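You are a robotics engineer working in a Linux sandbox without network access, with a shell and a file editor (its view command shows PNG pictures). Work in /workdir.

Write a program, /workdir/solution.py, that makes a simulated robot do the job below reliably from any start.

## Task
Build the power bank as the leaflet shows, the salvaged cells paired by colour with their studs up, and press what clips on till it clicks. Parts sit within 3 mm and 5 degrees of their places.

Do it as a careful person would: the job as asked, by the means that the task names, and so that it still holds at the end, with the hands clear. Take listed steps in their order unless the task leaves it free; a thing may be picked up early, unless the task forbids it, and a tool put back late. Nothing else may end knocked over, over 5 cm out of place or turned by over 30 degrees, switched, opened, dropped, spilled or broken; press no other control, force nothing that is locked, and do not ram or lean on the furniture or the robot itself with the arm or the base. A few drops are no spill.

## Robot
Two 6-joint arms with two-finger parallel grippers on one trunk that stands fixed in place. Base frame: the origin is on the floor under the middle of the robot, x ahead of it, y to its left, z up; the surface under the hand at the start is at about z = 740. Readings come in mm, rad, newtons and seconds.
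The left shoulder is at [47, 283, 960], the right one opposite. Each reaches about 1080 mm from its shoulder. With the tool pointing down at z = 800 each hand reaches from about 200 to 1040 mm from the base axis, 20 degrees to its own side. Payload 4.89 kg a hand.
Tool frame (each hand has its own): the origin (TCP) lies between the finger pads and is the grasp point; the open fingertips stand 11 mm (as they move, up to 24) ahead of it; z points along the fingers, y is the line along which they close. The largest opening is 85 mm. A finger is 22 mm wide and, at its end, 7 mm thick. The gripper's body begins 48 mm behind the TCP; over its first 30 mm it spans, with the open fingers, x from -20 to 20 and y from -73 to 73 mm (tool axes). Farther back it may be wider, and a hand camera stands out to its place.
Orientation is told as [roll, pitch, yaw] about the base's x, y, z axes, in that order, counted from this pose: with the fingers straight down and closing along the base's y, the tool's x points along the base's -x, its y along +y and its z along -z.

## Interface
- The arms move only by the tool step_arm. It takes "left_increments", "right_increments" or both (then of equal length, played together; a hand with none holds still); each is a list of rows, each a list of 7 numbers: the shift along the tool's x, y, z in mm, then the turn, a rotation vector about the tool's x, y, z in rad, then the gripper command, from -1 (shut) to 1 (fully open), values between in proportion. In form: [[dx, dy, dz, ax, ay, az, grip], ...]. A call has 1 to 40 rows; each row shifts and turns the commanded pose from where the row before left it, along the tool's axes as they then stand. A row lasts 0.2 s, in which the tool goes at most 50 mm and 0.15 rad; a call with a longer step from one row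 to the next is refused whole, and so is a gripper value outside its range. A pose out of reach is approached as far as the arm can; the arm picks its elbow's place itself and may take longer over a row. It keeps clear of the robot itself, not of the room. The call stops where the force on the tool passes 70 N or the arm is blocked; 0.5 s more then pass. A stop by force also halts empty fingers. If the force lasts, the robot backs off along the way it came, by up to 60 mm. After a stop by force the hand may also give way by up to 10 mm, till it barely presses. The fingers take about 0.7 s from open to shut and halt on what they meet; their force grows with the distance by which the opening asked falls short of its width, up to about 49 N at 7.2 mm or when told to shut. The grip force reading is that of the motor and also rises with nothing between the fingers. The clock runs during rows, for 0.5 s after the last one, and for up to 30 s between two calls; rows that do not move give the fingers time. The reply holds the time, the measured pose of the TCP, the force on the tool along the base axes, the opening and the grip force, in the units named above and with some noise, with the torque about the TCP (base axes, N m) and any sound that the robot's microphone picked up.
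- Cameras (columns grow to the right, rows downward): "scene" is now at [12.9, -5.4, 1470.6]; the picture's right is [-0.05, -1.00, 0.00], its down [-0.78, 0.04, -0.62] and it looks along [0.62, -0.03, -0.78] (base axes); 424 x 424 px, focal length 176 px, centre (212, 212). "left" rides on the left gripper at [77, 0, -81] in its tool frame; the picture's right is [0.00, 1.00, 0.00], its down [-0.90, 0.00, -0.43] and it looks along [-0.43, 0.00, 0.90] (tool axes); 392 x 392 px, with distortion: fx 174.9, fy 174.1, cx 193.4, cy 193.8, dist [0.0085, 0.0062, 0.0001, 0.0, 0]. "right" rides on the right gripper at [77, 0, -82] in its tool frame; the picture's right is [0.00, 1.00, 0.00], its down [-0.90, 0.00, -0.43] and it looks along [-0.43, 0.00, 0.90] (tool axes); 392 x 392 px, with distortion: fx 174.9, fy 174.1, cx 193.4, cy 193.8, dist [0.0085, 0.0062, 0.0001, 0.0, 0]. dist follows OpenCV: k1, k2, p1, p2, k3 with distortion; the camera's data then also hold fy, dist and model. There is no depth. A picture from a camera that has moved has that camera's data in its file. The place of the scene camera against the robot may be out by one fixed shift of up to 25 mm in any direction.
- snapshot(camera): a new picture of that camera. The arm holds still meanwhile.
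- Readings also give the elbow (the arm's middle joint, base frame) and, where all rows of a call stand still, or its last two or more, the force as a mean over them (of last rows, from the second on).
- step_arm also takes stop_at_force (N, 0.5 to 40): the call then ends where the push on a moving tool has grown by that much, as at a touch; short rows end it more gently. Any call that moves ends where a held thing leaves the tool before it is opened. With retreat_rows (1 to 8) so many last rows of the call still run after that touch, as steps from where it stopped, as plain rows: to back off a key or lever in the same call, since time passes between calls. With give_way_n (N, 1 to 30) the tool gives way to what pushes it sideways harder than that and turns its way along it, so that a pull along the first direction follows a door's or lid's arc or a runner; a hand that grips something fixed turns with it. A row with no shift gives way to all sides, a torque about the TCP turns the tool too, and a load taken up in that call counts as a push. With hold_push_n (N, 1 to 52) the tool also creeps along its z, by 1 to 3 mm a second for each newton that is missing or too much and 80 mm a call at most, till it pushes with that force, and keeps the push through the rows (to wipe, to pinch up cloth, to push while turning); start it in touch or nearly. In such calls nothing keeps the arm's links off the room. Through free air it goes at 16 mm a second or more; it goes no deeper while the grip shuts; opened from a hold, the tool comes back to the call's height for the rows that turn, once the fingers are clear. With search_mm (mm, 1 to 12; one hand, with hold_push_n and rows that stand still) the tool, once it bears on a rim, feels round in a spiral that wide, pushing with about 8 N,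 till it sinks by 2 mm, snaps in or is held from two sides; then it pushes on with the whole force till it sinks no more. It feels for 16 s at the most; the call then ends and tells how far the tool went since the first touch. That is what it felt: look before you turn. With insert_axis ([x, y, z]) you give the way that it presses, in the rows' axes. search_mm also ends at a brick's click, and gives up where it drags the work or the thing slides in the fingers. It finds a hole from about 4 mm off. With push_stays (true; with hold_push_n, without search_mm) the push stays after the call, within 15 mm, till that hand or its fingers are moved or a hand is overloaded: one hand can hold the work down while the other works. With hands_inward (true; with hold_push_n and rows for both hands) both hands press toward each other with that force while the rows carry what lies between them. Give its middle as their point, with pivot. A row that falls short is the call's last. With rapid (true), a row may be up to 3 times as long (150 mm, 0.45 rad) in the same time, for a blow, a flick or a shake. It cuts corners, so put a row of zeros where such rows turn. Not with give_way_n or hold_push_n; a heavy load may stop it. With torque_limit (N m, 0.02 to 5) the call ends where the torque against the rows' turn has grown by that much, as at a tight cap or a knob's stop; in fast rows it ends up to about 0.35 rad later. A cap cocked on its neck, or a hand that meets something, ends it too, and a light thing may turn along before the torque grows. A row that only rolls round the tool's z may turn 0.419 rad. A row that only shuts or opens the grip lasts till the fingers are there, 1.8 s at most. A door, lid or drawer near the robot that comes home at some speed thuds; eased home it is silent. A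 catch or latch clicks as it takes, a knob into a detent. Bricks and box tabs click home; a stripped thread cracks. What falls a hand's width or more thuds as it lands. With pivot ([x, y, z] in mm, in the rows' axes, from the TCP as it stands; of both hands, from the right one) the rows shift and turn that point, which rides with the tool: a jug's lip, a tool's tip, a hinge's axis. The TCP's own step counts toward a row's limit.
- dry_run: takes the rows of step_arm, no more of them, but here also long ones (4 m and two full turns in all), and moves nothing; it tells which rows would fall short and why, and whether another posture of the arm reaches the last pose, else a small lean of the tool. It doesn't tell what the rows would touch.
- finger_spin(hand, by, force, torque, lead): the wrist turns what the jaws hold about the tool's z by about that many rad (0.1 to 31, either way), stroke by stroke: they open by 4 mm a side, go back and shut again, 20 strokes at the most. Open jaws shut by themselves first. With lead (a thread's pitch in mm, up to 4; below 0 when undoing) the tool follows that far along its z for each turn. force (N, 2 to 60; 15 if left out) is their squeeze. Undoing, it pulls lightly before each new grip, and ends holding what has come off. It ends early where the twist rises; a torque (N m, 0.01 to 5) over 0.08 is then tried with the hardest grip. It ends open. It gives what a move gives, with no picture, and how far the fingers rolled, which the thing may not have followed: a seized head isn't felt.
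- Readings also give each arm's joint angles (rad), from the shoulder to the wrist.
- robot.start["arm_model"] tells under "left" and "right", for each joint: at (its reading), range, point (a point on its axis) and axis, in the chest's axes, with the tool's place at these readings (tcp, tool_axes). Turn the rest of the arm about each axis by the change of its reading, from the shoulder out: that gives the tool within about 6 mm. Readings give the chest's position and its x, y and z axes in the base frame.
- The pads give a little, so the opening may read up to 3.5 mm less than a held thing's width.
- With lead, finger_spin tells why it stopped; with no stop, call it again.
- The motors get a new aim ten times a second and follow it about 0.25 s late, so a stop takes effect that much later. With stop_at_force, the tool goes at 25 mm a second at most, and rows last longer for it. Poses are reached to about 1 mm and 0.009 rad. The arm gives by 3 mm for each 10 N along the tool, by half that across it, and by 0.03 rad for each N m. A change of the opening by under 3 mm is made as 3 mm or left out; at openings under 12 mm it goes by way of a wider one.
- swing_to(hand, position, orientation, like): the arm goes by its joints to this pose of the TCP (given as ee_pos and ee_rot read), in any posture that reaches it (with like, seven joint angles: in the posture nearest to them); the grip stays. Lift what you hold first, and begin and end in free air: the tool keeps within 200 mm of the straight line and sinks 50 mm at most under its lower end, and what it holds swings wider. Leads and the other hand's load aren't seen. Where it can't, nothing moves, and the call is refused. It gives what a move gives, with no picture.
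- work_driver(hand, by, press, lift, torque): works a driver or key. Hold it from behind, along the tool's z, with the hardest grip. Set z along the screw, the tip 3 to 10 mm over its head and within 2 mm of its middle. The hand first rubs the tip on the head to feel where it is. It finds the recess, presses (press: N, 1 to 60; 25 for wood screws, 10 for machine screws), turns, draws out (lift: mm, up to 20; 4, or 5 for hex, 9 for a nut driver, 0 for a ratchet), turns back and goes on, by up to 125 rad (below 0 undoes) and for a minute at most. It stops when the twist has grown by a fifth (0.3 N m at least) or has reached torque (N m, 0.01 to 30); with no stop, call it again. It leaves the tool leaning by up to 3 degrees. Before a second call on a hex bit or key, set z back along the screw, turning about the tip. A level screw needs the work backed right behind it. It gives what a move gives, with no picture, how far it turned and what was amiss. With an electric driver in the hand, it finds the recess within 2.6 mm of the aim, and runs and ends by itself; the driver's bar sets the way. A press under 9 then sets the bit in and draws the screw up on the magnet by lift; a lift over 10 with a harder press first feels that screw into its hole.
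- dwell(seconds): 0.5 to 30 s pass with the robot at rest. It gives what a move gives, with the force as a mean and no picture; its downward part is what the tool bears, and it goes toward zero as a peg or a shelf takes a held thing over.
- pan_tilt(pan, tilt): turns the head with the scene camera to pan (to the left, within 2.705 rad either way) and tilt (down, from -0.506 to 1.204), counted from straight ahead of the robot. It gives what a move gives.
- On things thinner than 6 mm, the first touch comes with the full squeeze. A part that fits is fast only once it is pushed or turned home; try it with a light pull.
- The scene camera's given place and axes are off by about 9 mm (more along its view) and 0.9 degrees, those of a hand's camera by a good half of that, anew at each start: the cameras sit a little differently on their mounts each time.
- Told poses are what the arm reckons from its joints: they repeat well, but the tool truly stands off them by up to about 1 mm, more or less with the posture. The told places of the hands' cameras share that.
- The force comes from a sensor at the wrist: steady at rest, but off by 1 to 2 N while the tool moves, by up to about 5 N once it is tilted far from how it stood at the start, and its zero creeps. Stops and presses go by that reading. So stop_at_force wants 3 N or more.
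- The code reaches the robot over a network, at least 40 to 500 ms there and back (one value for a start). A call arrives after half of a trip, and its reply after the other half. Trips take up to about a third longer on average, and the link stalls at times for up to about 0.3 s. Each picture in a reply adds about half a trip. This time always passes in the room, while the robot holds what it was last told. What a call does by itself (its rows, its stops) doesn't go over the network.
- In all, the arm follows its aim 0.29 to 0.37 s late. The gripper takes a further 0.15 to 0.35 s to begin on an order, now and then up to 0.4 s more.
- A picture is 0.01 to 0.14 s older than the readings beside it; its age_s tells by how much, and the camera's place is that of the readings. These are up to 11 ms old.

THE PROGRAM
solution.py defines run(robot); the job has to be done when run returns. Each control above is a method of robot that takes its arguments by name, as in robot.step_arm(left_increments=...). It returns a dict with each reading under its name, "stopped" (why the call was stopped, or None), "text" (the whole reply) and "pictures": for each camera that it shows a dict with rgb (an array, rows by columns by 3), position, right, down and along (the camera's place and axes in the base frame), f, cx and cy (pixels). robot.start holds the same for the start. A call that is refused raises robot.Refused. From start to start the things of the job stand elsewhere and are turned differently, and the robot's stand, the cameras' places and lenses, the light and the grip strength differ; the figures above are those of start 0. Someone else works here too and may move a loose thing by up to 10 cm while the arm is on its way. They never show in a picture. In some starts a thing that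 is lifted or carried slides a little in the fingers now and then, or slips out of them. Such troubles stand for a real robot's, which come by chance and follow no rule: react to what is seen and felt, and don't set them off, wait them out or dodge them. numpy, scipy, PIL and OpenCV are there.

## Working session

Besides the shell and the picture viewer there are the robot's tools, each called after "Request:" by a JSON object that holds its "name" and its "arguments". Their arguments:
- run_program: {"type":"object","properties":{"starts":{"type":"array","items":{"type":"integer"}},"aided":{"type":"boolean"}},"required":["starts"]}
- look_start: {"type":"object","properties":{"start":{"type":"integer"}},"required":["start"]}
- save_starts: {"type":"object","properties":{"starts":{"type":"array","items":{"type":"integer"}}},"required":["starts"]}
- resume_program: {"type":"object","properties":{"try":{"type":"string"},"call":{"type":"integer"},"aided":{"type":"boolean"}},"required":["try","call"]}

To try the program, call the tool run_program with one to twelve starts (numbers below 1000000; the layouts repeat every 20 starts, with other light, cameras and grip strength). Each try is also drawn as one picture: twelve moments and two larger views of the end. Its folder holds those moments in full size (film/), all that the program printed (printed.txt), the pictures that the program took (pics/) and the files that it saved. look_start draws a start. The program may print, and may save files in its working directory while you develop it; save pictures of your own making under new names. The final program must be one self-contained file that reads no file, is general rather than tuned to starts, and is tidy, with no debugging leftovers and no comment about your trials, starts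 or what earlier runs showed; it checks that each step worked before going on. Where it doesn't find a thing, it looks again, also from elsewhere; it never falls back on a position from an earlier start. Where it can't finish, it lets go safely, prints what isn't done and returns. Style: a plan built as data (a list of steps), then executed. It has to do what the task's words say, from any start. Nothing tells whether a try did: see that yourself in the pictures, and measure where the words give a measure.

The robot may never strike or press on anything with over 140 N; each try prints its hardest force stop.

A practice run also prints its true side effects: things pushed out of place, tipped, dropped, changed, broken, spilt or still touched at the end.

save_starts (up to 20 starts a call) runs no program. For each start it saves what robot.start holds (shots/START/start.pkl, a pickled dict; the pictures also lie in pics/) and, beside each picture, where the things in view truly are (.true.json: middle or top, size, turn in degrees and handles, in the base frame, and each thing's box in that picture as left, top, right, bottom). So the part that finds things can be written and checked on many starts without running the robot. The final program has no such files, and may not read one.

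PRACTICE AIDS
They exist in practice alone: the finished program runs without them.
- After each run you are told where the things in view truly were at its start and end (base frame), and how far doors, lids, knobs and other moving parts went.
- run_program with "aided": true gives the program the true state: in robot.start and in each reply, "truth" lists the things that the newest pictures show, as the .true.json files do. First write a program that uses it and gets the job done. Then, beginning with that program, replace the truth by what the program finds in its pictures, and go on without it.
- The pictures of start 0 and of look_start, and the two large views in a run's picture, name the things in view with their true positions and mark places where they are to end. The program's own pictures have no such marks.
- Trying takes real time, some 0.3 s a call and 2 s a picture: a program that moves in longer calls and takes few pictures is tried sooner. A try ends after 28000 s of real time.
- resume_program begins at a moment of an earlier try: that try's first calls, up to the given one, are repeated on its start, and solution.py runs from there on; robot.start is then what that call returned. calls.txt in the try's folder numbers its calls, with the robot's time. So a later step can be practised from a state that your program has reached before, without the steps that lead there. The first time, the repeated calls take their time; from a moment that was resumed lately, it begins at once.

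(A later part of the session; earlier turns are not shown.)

```bash
cd /workdir && ls runs | tail -20 && cat runs/025_start12/log.txt | tail -60
```

```text
018_start5
018_start8
019_start1
020_start1
021_start11
021_start12
021_start13
021_start14
021_start15
021_start16
021_start17
021_start18
021_start19
021_start6
021_start7
021_start9
022_start4
023_start0
024_start12
025_start12
 818 #401 ==== STEP button 11
 825 #405    rec button 0.79/1.00 [(162, 0), (172, 180), (140, 90)]
 825 #405 examine button 2 [539.4   1.8 751.1] [-0.  -0.  -0.2] [([539.0, 1.0, 751.0], 164.0, 180)]
 838 #410    fit locate_work 2 moved [ 0.2 -0.   0.3] [-0.  0. -0.]
 838 #410    rate locate_work merit 11500 share 0.77 outline 0.98 view 1.00
 838 #410 work l [650.9 100.9 746. ][  0.    0.  -89.5] [([651.0, 100.0, 757.0], -89.0, 0)]
 838 #410 pick l [539.4   1.8 773.7][ -0.   -0.  -30.2] 28
 848 #414    arm l [6] [539.2, 1.3, 773.0] F [-0.9, 0.7, 0.4] w 28.3 
 848 #415    fit pick 1 moved [ 0.8  0.1 -0.1] [-0. -0. -0.]
 848 #415    rate pick merit 184 share 0.82 outline 1.00 view 1.00
 848 #415    fit pick 3 moved [0.2 0.2 0.3] [-0.  -0.  -5.3]
 850 #416 grip l 13.7 off [-0.  0. -1.][-0.   0.1  0. ]
 850 #417    held button truth-exp in tool [ 0.2 -0.2  0.5] tilt 180 yaw 164.0 [ 0.1  0.4 -0. ]
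 853 #418 insert l
 853 #418 line_up
 856 #420    held button truth-exp in tool [ 0.3 -0.4  0.6] tilt 179 yaw -165.0 [-0.  -0.3 30.4]
 856 #420    fit line_up 1 moved [0.1 1.  0.4] [ 0. -0.  0.]
 856 #420    fit line_up 1 moved [0.1 1.3 0.5] [ 0. -0.  0.]
 856 #420    fit line_up 1 moved [-0.   0.1  0.2] [0. 0. 0.]
 856 #420    rate line_up merit 12398 share 0.77 outline 0.98 view 0.84
 859 #422    arm l [5] [637.7, 94.2, 859.0] F [-1.0, 0.6, 0.2] w 13.7 stopped in row 5 (left hand): force
 859 #422 lower True [-0.1  0.3  0.4]
 863 #424    arm l [12] [638.1, 93.9, 858.9] F [-0.4, 0.3, 1.2] w 13.7 stopped in row 6 (left hand): force
 866 #425    arm l [24] [638.6, 93.4, 858.9] F [-0.2, 0.6, 1.1] w 13.7 stopped in row 10 (left hand): force
 869 #426    arm l [34] [639.0, 93.3, 858.8] F [-0.8, 0.3, 3.0] w 13.7 stopped in row 14 (left hand): force
 872 #427    arm l [40] [639.0, 93.6, 858.6] F [-0.4, 0.3, 3.1] w 13.7 stopped in row 9 (left hand): force
 878 #431    arm l [5] [637.6, 95.5, 861.0] F [-0.4, 0.5, 0.9] w 13.7 stopped in row 5 (left hand): force
 878 #431 lower True [-0.2  0.4  2.4]
 882 #433    arm l [12] [638.1, 94.4, 860.7] F [-0.1, -0.5, 1.2] w 13.7 stopped in row 6 (left hand): force
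 885 #434    arm l [24] [638.2, 94.7, 858.5] F [-0.4, -2.3, 2.5] w 13.7 stopped in row 12 (left hand): force
 888 #435    arm l [34] [638.5, 95.0, 858.5] F [-0.4, 0.1, 2.9] w 13.7 stopped in row 13 (left hand): force
 890 #436    arm l [40] [638.6, 94.9, 858.5] F [-0.5, 0.5, 4.9] w 13.7 stopped in row 9 (left hand): force
 896 #440    arm l [5] [638.2, 93.4, 860.8] F [-0.4, 1.2, 0.9] w 13.7 stopped in row 5 (left hand): force
 896 #440 lower True [0.4 0.7 2.2]
 900 #442    arm l [12] [638.4, 93.6, 860.7] F [-1.1, 1.4, 2.1] w 13.7 stopped in row 6 (left hand): force
 902 #443    arm l [24] [638.4, 93.7, 858.5] F [-1.0, 1.5, 2.3] w 13.7 stopped in row 9 (left hand): force
 906 #444    arm l [34] [639.0, 93.1, 858.6] F [-1.2, 1.6, 4.8] w 13.7 stopped in row 12 (left hand): force
 908 #445    arm l [40] [639.1, 92.8, 858.6] F [-1.4, 1.3, 4.0] w 13.7 stopped in row 9 (left hand): force
 914 #449    arm l [5] [636.5, 93.7, 861.1] F [-0.4, 0.1, 0.6] w 13.7 stopped in row 6 (left hand): force
 914 #449 lower True [-0.1 -0.2  2.5]
 918 #451    arm l [12] [636.8, 93.6, 861.1] F [-0.3, 0.3, 0.9] w 13.7 stopped in row 6 (left hand): force
 921 #452    arm l [24] [638.1, 93.3, 858.6] F [-0.7, 0.6, 2.0] w 13.7 stopped in row 11 (left hand): force
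 924 #453    arm l [34] [637.9, 93.3, 858.6] F [0.8, 0.4, 2.3] w 13.7 stopped in row 13 (left hand): force
 926 #454    arm l [40] [638.0, 93.4, 858.6] F [-0.1, 0.6, 3.0] w 13.7 stopped in row 9 (left hand): force
 932 #457 clicks {}
 932 #457 finish
 932 #457 push_home
 936 #459    arm l [8] [638.3, 94.5, 865.7] F [-1.0, 1.0, 0.9] w 0.0 stopped in row 5 (left hand): force
 938 #460    arm l [12] [638.4, 94.4, 865.7] F [-1.4, 0.9, 1.5] w 0.0 stopped in row 6 (left hand): force
 940 #461    arm l [24] [638.6, 94.4, 865.7] F [-1.5, 0.8, 2.5] w 0.0 stopped in row 10 (left hand): force
 944 #462    arm l [34] [639.0, 94.3, 865.7] F [-1.8, 0.6, 4.2] w 0.0 stopped in row 13 (left hand): force
 946 #463    arm l [40] [639.3, 94.3, 865.7] F [-1.3, 0.6, 4.6] w 0.0 stopped in row 9 (left hand): force
 950 #465 sits
 958 #469    fit locate_work 2 moved [ 1.2 -0.9  0.1] [-0.   0.  -0.6]
 958 #469    rate locate_work merit 11230 share 0.78 outline 0.98 view 1.00
 958 #469 work l [652.1 100.1 746. ][  0.    0.  -90.1] [([652.0, 99.0, 757.0], -90.0, 0)]
 958 #469    fit sits 2 moved [-0.4  0.4 -0.1] [ 0.4  0.1 -0. ]
 958 #469    rate sits merit 132 share 0.79 outline 0.70 view 0.79
 958 #469 !! TROUBLE in finish the button did not click
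 958 #469 EXC Trouble('the button did not click') [1841, 1730, 1657, 1730, 1633]
```

```bash
cd /workdir && wc -l src/*.py && cat dev/x4.py && cat dev/tz.py
```

```text
  201 src/1_geometry.py
  182 src/2_parts.py
  433 src/3_vision.py
  136 src/4_arm.py
  298 src/5_bench.py
  454 src/6_build.py
 1704 total


import types, dataclasses
class Odd(Grasp):
    from_above = True
def upset(B, name, up):
    """bring an upright part into an odd rest"""
    kind = KINDS[name]; part, views = B.find(kind)
    targets = [Odd(g.pose, g.width, 0, True) for g in kind.grasps if g.pose[:3, 2] @ up < -.9]
    st = types.SimpleNamespace(name=name, kind=dataclasses.replace(kind, grasps=targets))
    for _ in range(2):
        pick = next((p for p in B.picks(part, [g for g in kind.grasps if g.from_above]) if B.passes(st, p[0], inv(p[1].pose), p[1].width)), None)
        if pick and lean(part.body) < 3: break
        B.shift_aside(part, views); part, views = B.find(kind)
    B.pick(part, views, *pick); B.pass_on(st, pick[0]); B.set_down(B.other(pick[0]), standing_on(up))
def study(B, name, up):
    global flips
    kind = KINDS[name]; part = next(p for p in B.loose if p.kind is kind)
    hand = B.nearest(part.body.centre)[0]; others = B.things(part)
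    for d in (185, 135):
        V = list(B.views_of(hand, part.body.centre, others, distance=d).values())
        log('STUDY', name, up, d, len(V), _truth(name)); 
        if V: M = recognise(kind, V, part.body.centre, B.ground, others); log('   best up', uppermost(M[0].body))
    rests, f = kind.rests, flips
    kind.rests = [up]; flips = lambda k, b: [x for x in f(k, b) if x.pose[2, :3] @ up > .5]
    try:
        part, views = B.find(kind)
    finally: kind.rests, flips = rests, f
    step = next(s for s in PLAN if s.name == name)
    pick = next(p for p in B.picks(part, kind.grasps, 16) if B.leads_home(step, *p[:2]))
    B.pick(part, views, *pick); B.pass_on(step, pick[0]); B.set_down(B.other(pick[0]), np.eye(4))
    B.find(kind)

def run(robot):
    B = restore(robot, '021_start12', 12, 342)
    try:
        step = B.to_do[0]; log(step.name); kind = step.kind
        upset(B, 'button', X)
        believed = B.loose[-1].body
        part, views = B.find(kind)
        log('found', _p(part.body.pose), 'believed', _p(believed.pose))
        if apart(kind, part.body, believed)[1] < 90: part.body = flips(kind, part.body)[0]
        pick = next(p for p in B.picks(part, kind.grasps, 16) if B.leads_home(step, *p[:2]))
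        B.pick(part, views, *pick); B.pass_on(step, pick[0]); B.set_down(B.other(pick[0]), np.eye(4))
        ASIDE[1:] = []
        B.fit(step)
    except Exception as e: log('EXC', repr(e), [f.lineno for f in traceback.extract_tb(e.__traceback__)])
    pickle.dump(_SH, open('shots.pkl', 'wb'))
import pickle,sys
S=pickle.load(open(sys.argv[1]+'/shots.pkl','rb')); lo,hi=int(sys.argv[2]),int(sys.argv[3])
for s in S:
    if lo<=s['n']<=hi:
        print(s['n'],s['side'][0],[(t['name'][:9],t['centre'],t['yaw'],t['tilt']) for t in s['truth'] if any(k in t['name'] for k in sys.argv[4:])])
```

```bash
cd /workdir && cat src/1_geometry.py src/2_parts.py
```

```text
"""Builds the power bank that the leaflet shows.

The job is the list PLAN. Every part is found with the hand cameras by matching a solid model of it,
turned upright between the two hands where it lies on its side, pressed into its place and checked.
Lengths are in mm and poses are 4 x 4 matrices.
"""
import re
from collections import Counter
from dataclasses import dataclass, field
from functools import cached_property, lru_cache, partial
from itertools import product

import cv2
import numpy as np
from scipy.spatial import ConvexHull
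from scipy.spatial.transform import Rotation

# ---------------------------------------------------------------------------------------- geometry

DEG = np.pi / 180
X, Y, Z = np.eye(3)


def unit(v):
    v = np.asarray(v, float)
    return v / np.maximum(np.linalg.norm(v, axis=-1, keepdims=True), 1e-9)


def rot(vector):
    return cv2.Rodrigues(np.asarray(vector, float))[0]


def rotvec(matrix):
    return Rotation.from_matrix(matrix[:3, :3]).as_rotvec()


def pose(position=(0, 0, 0), rotation=np.eye(3)):
    T = np.eye(4)
    T[:3, :3], T[:3, 3] = rotation, position
    return T


def shift(x=0., y=0., z=0.):
    return pose((x, y, z))


def turn(axis, degrees):
    return pose(rotation=rot(np.asarray(axis) * degrees * DEG))


def inv(T):
    return pose(-T[:3, :3].T @ T[:3, 3], T[:3, :3].T)


def apply(T, points):
    return np.asarray(points, float) @ T[:3, :3].T + T[:3, 3]


def angle(a, b):
    """The angle between two directions, in degrees."""
    return np.arccos(np.clip(unit(a) @ unit(b), -1, 1)) / DEG


def grid(*axes):
    return np.stack(np.meshgrid(*axes, indexing='ij'), -1).reshape(-1, len(axes)).astype(float)


def box(x, y, z):
    """The corners of a box, from its three spans."""
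    return grid(x, y, z)


def slab(length, width, z, radius=0., at=(0, 0)):
    """The corners of a box about an upright axis, with rounded upright edges."""
    arcs = [(a * (length / 2 - radius + radius * np.cos(t)), b * (width / 2 - radius + radius * np.sin(t)))
            for a, b, t in product((1, -1), (1, -1), np.linspace(0, np.pi / 2, 4 if radius else 1))]
    return np.array([(at[0] + x, at[1] + y, height) for x, y in arcs for height in z])


def lathe(*rings, at=(0, 0)):
    """The corners of a round body, from its rings (radius, height)."""
    return np.array([(at[0] + r * np.cos(t), at[1] + r * np.sin(t), z)
                     for r, z in rings for t in np.arange(20) * np.pi / 10])


def drum(radius, z, at=(0, 0)):
    return lathe((radius, z[0]), (radius, z[1]), at=at)


class Solid:
    """A convex body of one paint. A mark is only seen, it is in nothing's way."""

    def __init__(self, corners, paint='black', mark=False):
        self.corners, self.paint, self.mark = corners, paint, mark
        hull = ConvexHull(corners)
        planes = np.unique(hull.equations.round(5), axis=0)
        self.normals, self.offsets = planes[:, :3], planes[:, 3]
        self.centre = corners.mean(0)
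        self.radius = np.linalg.norm(corners - self.centre, axis=1).max()
        self.edges = [(*corners[np.delete(hull.simplices[f], k)], *hull.equations[[f, g], :3])
                      for f, others in enumerate(hull.neighbors) for k, g in enumerate(others)
                      if f < g and hull.equations[f, :3] @ hull.equations[g, :3] < .9999]

    def distance(self, points):
        """How far points lie outside at least; below zero within."""
        return (points @ self.normals.T + self.offsets).max(-1)

    def entry(self, eye, rays):
        """How far each ray goes from the eye till it enters; infinite where it misses."""
        depth = np.full(len(rays), np.inf)
        middle = self.centre - eye
        near = np.flatnonzero(middle @ middle - (rays @ middle) ** 2 < self.radius ** 2)
        slope = rays[near] @ self.normals.T + 1e-12
        reach = -(self.normals @ eye + self.offsets) / slope
        enter = np.where(slope < 0, reach, 0).max(1)
        hit = (enter > 0) & (enter < np.where(slope > 0, reach, np.inf).min(1))
        depth[near[hit]] = enter[hit]
        return depth


class Model:
    """A rigid thing made of solids, with points strung along its edges."""

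    def __init__(self, *solids, spacing=1.5):
        self.solids = solids
        self.bodies = [s for s in solids if not s.mark]
        self.paints = np.array([s.paint for s in solids] + [''])
        self.paint = max(self.bodies, key=lambda s: s.radius).paint
        self.corners = np.vstack([s.corners for s in self.bodies])
        self.low, self.high = self.corners.min(0), self.corners.max(0)
        self.centre = (self.low + self.high) / 2
        self.radius = np.linalg.norm(self.corners - self.centre, axis=1).max()
        rows = []
        for solid in solids:
            for a, b, n1, n2 in solid.edges:
                length = np.linalg.norm(b - a)
                count = max(1, round(length / spacing))
                share = (np.arange(count)[:, None] + .5) / count
                traits = np.r_[(b - a) / length, n1, n2, length / count, solid.mark]
                rows.append(np.c_[a + share * (b - a), np.tile(traits, (count, 1))])
        rows = np.vstack(rows)
        self.points, self.tangents, self.faces = rows[:, :3], rows[:, 3:6], rows[:, 6:12].reshape(-1, 2, 3)
        self.lengths = rows[:, 12]
        self.skin = np.r_[self.corners, self.points[rows[:, 13] == 0]]

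    @cached_property
    def bare(self):
        """The same without its marks."""
        return Model(*self.bodies)

    def cast(self, eye, rays):
        """The depth and the index of the solid that each ray meets first (-1 for none)."""
        depths = np.array([s.entry(eye, rays) for s in self.solids])
        depth = depths.min(0)
        return depth, np.where(np.isfinite(depth), depths.argmin(0), -1)

    def distance(self, points, within):
        """The least distance of the points from the model, where it is less than `within`."""
        least = within
        points = points[((points > self.low - within) & (points < self.high + within)).all(1)]
        if len(points):
            least = min(least, *(s.distance(points).min() for s in self.bodies))
        return least


@dataclass(eq=False, frozen=True)
class Body:
    """A model at a pose."""
    model: Model
    pose: np.ndarray

    @cached_property
    def centre(self):
        return apply(self.pose, self.model.centre)

    @cached_property
    def bounds(self):
        corners = apply(self.pose, self.model.corners)
        return corners.min(0), corners.max(0)

    @property
    def bottom(self):
        return self.bounds[0][2]

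    @property
    def top(self):
        return self.bounds[1][2]

    def moved(self, T):
        return Body(self.model, T @ self.pose)

    def cast(self, eye, rays):
        return self.model.cast(apply(inv(self.pose), eye), rays @ self.pose[:3, :3])

    def gap(self, other, within):
        """The clearance between two bodies, up to `within`; below zero where they overlap."""
        if max(*(self.bounds[0] - other.bounds[1]), *(other.bounds[0] - self.bounds[1])) >= within:
            return within
        into = inv(other.pose) @ self.pose
        return min(other.model.distance(apply(into, self.model.skin), within),
                   self.model.distance(apply(inv(into), other.model.skin), within))


# ------------------------------------------------------------------------------------------- parts
# A part's origin is the middle of its underside and its axes are those of the base once it is fitted:
# x toward the ports, y toward the handle, z up.

TABLE_Z, MAT_Z = 740., 746.

# Ranges of brightness, of red against green and of blue against green: logarithms, the work board being 0.
PAINTS = {
    'mat': ((-.45, .2), (-.02, .04), (-.05, .03)),
    'table': ((-.3, .08), (-.095, -.05), (.12, .195)),
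    'white': ((.15, .9), (-.08, -.02), (.07, .14)),
    'grey': ((-.6, .9), (-.1, -.03), (.08, .2)),
    'black': ((-3, -.55), (-.12, .02), (-.02, .19)),
    'pit': ((-3, .9), (-.12, .02), (.02, .19)),
    'screen': ((-.7, .2), (-.19, -.1), (-.03, .06)),
    'red': ((-1.4, .2), (.42, 1.1), (-.1, .12)),
    'pink': ((-.9, .15), (.18, .47), (.15, .33)),
    'orange': ((-1.5, .2), (.33, .62), (-.85, -.24)),
    'green': ((-1.3, 0), (-.9, -.25), (-.5, -.15)),
    'blue': ((-1.1, 0), (-.48, -.17), (.3, .62)),
    'circuit': ((-1.2, .3), (-.45, -.08), (.17, .55)),
}
ALIKE = {'blue': 'circuit', 'circuit': 'blue', 'red': 'pink', 'pink': 'red'}
SHADES = {'pit': -1.4, 'black': -1., 'circuit': -.3, 'grey': .2, 'white': .4}   # lightness; any other paint is 0


def mark(corners, paint):
    return Solid(corners, paint, mark=True)


def corner_guides(length, width, at, z):
    """The four dark angles that mark a socket on the cover."""
    return [mark(box(at[0] + a * (length / 2 + np.array(x)), at[1] + b * (width / 2 + np.array(y)), z), 'black')
            for a, b in product((1, -1), (1, -1)) for x, y in (((-3.5, 2), (.3, 2)), ((.3, 2), (-3.5, 2)))]


def round_guide(radius, at, z):
    return [mark(drum(radius + 2.7, z, at), 'black'), mark(drum(radius + .5, (z[0], z[1] + .05), at), 'orange')]


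def cell_model(paint):
    return Model(Solid(drum(9, (0, 64.4)), paint), mark(drum(7.6, (64, 64.5)), 'white'),
                 mark(drum(3.6, (64, 65)), 'grey'))


WELLS = {paint: [(x, 13.5), (x, -13.5)] for paint, x in (('green', -44), ('pink', -17), ('blue', 10))}
SOCKETS = {'display': (-34, -13), 'button': (6, -13), 'lens': (40, -13), 'handle': (0, 17)}

BASE = Model(Solid(slab(126, 58, (0, 16.5), 3)), Solid(slab(121, 52, (16, 22), 2)),
             *[mark(drum(9.6, (21, 22.05), at), 'pit') for pair in WELLS.values() for at in pair],
             mark(slab(11.4, 31, (21, 22.05), at=(44, 0)), 'pit'), spacing=2)
BOARD = Model(Solid(slab(10, 30, (0, 13)), 'white'), Solid(slab(2, 44, (12, 56)), 'circuit'),
              Solid(slab(12, 36, (55, 64)), 'white'),
              *[Solid(box((0, 13), (y - 6.5, y + 6.5), (38, 44)), 'circuit') for y in (10, -10)],
              *[mark(box((11, 13.05), (y - 6.55, y + 6.55), (37.95, 44.05)), 'grey') for y in (10, -10)],
              mark(box((0, 1.1), (-16, -2), (25, 38)), 'grey'))
PLATE = Model(Solid(slab(77, 50, (0, 8.3), 1), 'white'), Solid(box((27.7, 38.3), (-7, 7), (8, 11)), 'red'),
              *[mark(slab(67, 8, (8, 8.35), at=(1.2, y)), 'grey') for y in (13.4, -13.4)])
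FUSE = Model(Solid(slab(35, 12, (0, 8)), 'red'), mark(slab(14, 5, (7, 8.05)), 'white'), spacing=1)
COVER = Model(Solid(slab(125.5, 57.8, (0, 70.4), 3), 'orange'),
              *corner_guides(34, 18, SOCKETS['display'], (70, 72.4)),
              *corner_guides(96, 12, SOCKETS['handle'], (70, 72.4)),
              *round_guide(7, SOCKETS['button'], (70, 72.4)), *round_guide(10, SOCKETS['lens'], (70, 72.4)),
              *[mark(box((62, 62.8), (y - 7, y + 7), (34, 41)), 'black') for y in (9.5, -9.5)], spacing=2)
DISPLAY = Model(Solid(slab(34, 18, (0, 9))), mark(slab(29, 13, (8, 9.05)), 'screen'),
                *[mark(box((x - 2, x + 2), (-5, top), (8, 9.1)), 'black')
                  for x, top in ((-9.6, -2), (-3.2, .5), (3.2, 2.8), (9.6, 5))], spacing=1)
BUTTON = Model(Solid(lathe((7, 0), (7, 9), (6.2, 10)), 'green'), spacing=1)
LENS = Model(Solid(lathe((10, 0), (10, 9.2), (7.2, 12.6), (3, 14)), 'white'), spacing=1)
HANDLE = Model(Solid(box((-48, 48), (-6, 6), (14, 22))),
               *[Solid(slab(12, 12, (0, 21), at=(x, 0))) for x in (42, -42)])


# What stands fixed about the base's first place, in the axes of the robot.
MAT = Model(Solid(box((-150, 370), (-340, 340), (-6, 0)), 'mat'), spacing=20)
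NESTS = [Model(Solid(drum(13, (0, 9), at), 'mat'), spacing=3)
         for at in ((30, 160), (30, 215), (-30, 160), (-30, 270), (-90, 160), (-90, 215))]
NESTS += [Model(Solid(slab(7, 20, (0, 7), at=(x, -150)), 'mat'), spacing=3) for x in (-106, -74)]
LEAFLET = Model(Solid(np.array([(x, y, z) for x, z in ((173, 0), (365, 265), (420, 0)) for y in (-212, 212)]),
                      'paper'), spacing=10)
OTHER_WORK = Model(Solid(box((-110, 400), (-800, -385), (-6, 130)), 'other'), spacing=20)
TABLE = Model(Solid(box((100, 1200), (-900, 900), (TABLE_Z - 30, TABLE_Z)), 'table'), spacing=500)


def tip(width):
    """How far the fingertips stand ahead of the TCP at this opening."""
    return np.sqrt(57 ** 2 - (width / 2 - 6) ** 2) - 32.9


@dataclass(eq=False)
class Grasp:
    """The tool's pose in the axes of a part, and the width that the fingers meet."""
    pose: np.ndarray
    width: float
    cost: float = 0.
    interim: bool = False       # good for taking the part over and laying it down, not for fitting it

    @property
    def from_above(self):
        return self.pose[2, 2] < -.99


def grasps(width, tips, approach, closing, spins=1, beside=(0,), interim=False):
    """The holds with the fingertips this far beside a point: either way round, and at each like turn about z."""
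    T = pose(tips, np.c_[np.cross(closing, approach), closing, approach]) @ shift(z=-tip(width))
    found = {}
    for k, roll, aside, side in product(range(spins), (0, 180), beside, (1, -1)):
        spun = turn(Z, 360 * k / spins) @ T @ turn(Z, roll) @ shift(side * aside)
        found.setdefault(tuple(spun.round(3).flat), Grasp(spun, width, aside / 3, interim))
    return list(found.values())


@dataclass(eq=False)
class Kind:
    """What is known about a sort of part."""
    name: str
    model: Model
    rests: list         # the part's axes that may point up while it lies about
    spins: int          # how many turns about its z leave it the same
    grasps: list
    plain: bool = False     # small, round and unmarked: only its outline tells how it lies
    signs: tuple = ()   # the paints that give it away from afar, if not its main one


ROUND = 12
BASE_KIND = Kind('base', BASE, [Z], 1, [])
KINDS = {kind.name: kind for kind in [
    Kind('cover', COVER, [Y, -Y, Z, -Z, X, -X], 1,
         grasps(58, (0, 0, 46), -Z, Y) + grasps(71, (0, -7, 35.2), -Y, Z, 2, [50])
         + grasps(58, (0, 0, 24), Z, Y) + grasps(58, (38, 0, 25), -X, Y, 2)),
    Kind('plate', PLATE, [Z, -Z], 1,
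         grasps(50, (0, 0, 1.3), -Z, Y, 1, [0, 12]) + grasps(50, (0, 0, 8.5), Z, Y, 1, [27])),
    Kind('board', BOARD, [X, -X, Z], 1,
         grasps(12, (0, 0, 50), -Z, X) + grasps(44, (-4, 0, 26), -X, Y, 2, [0, 7]), signs=('blue',)),
    *[Kind(paint + ' cell', cell_model(paint), [Z, X, -Z], ROUND,
           grasps(18, (0, 0, 54), -Z, Y, ROUND) + grasps(18, (-6, 0, 20), -X, Y, ROUND, [0, 8])
           + grasps(18, (0, 0, 14), Z, Y, ROUND)) for paint in WELLS],
    Kind('handle', HANDLE, [Y, Z, -Z], 2,
         grasps(12, (0, 0, 11), -Z, Y) + grasps(22, (0, -3.5, 11), -Y, Z, 2, [42])
         + grasps(12, (0, 0, 14), Z, Y, 1, [42])),
    Kind('display', DISPLAY, [Z, -Z, Y, -Y], 1,
         grasps(18, (0, 0, 2), -Z, Y) + grasps(18, (0, 0, 2), -Z, Y, 1, [11], interim=True)
         + grasps(18, (0, 0, 7.3), Z, Y, 1, [15]) + grasps(9, (0, -3, 4.5), -Y, Z, 2, [15]), signs=('black', 'screen')),
    Kind('fuse', FUSE, [Z, -Z, Y], 2,
         grasps(12, (0, 0, 2.7), -Z, Y) + grasps(12, (0, 0, 2), -Z, Y, 1, [11], interim=True)
         + grasps(12, (0, 0, 6.3), Z, Y, 1, [15]) + grasps(8, (0, -3, 4), -Y, Z, 2, [15])),
    Kind('button', BUTTON, [Z, X], ROUND,
         grasps(14, (0, 0, 3.5), -Z, Y, ROUND) + grasps(14, (0, 0, 5.5), -Z, Y, ROUND, interim=True)
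         + grasps(14, (0, 0, 3.7), Z, Y, ROUND) + grasps(14, (-5, 0, -7.4), -X, Y, ROUND), plain=True),
    Kind('lens', LENS, [Z, X, -Z], ROUND,
         grasps(20, (0, 0, 3), -Z, Y, ROUND) + grasps(20, (0, 0, 5.6), -Z, Y, ROUND, interim=True)
         + grasps(20, (0, 0, 3.6), Z, Y, ROUND) + grasps(20, (-6, 0, -7.4), -X, Y, ROUND), plain=True),
]}


# -------------------------------------------------------------------------------------------- plan

@dataclass(eq=False)
class Step:
    """One part to be fitted."""
    name: str
    home: tuple         # its place in the axes of the base
    entry: float        # how far above that it may first meet the work
    clicks: bool = True
    slides: float = 0.  # how far it goes down its well after the fingers have let go

    @property
    def kind(self):
        return KINDS[self.name]


COVER_TOP = 86.4
PLAN = [
    *[Step(paint + ' cell', (*well, 3), 19, clicks=False, slides=12) for paint in WELLS for well in WELLS[paint]],
    Step('board', (44, 0, 10), 12),
    Step('plate', (-17, 0, 63), 6, clicks=False),
    Step('fuse', (29.3, 0, 74), 3),
    Step('cover', (0, 0, 16), 66),
    *[Step(name, (*SOCKETS[name], COVER_TOP), 3) for name in ('display', 'button', 'lens', 'handle')],
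]
```

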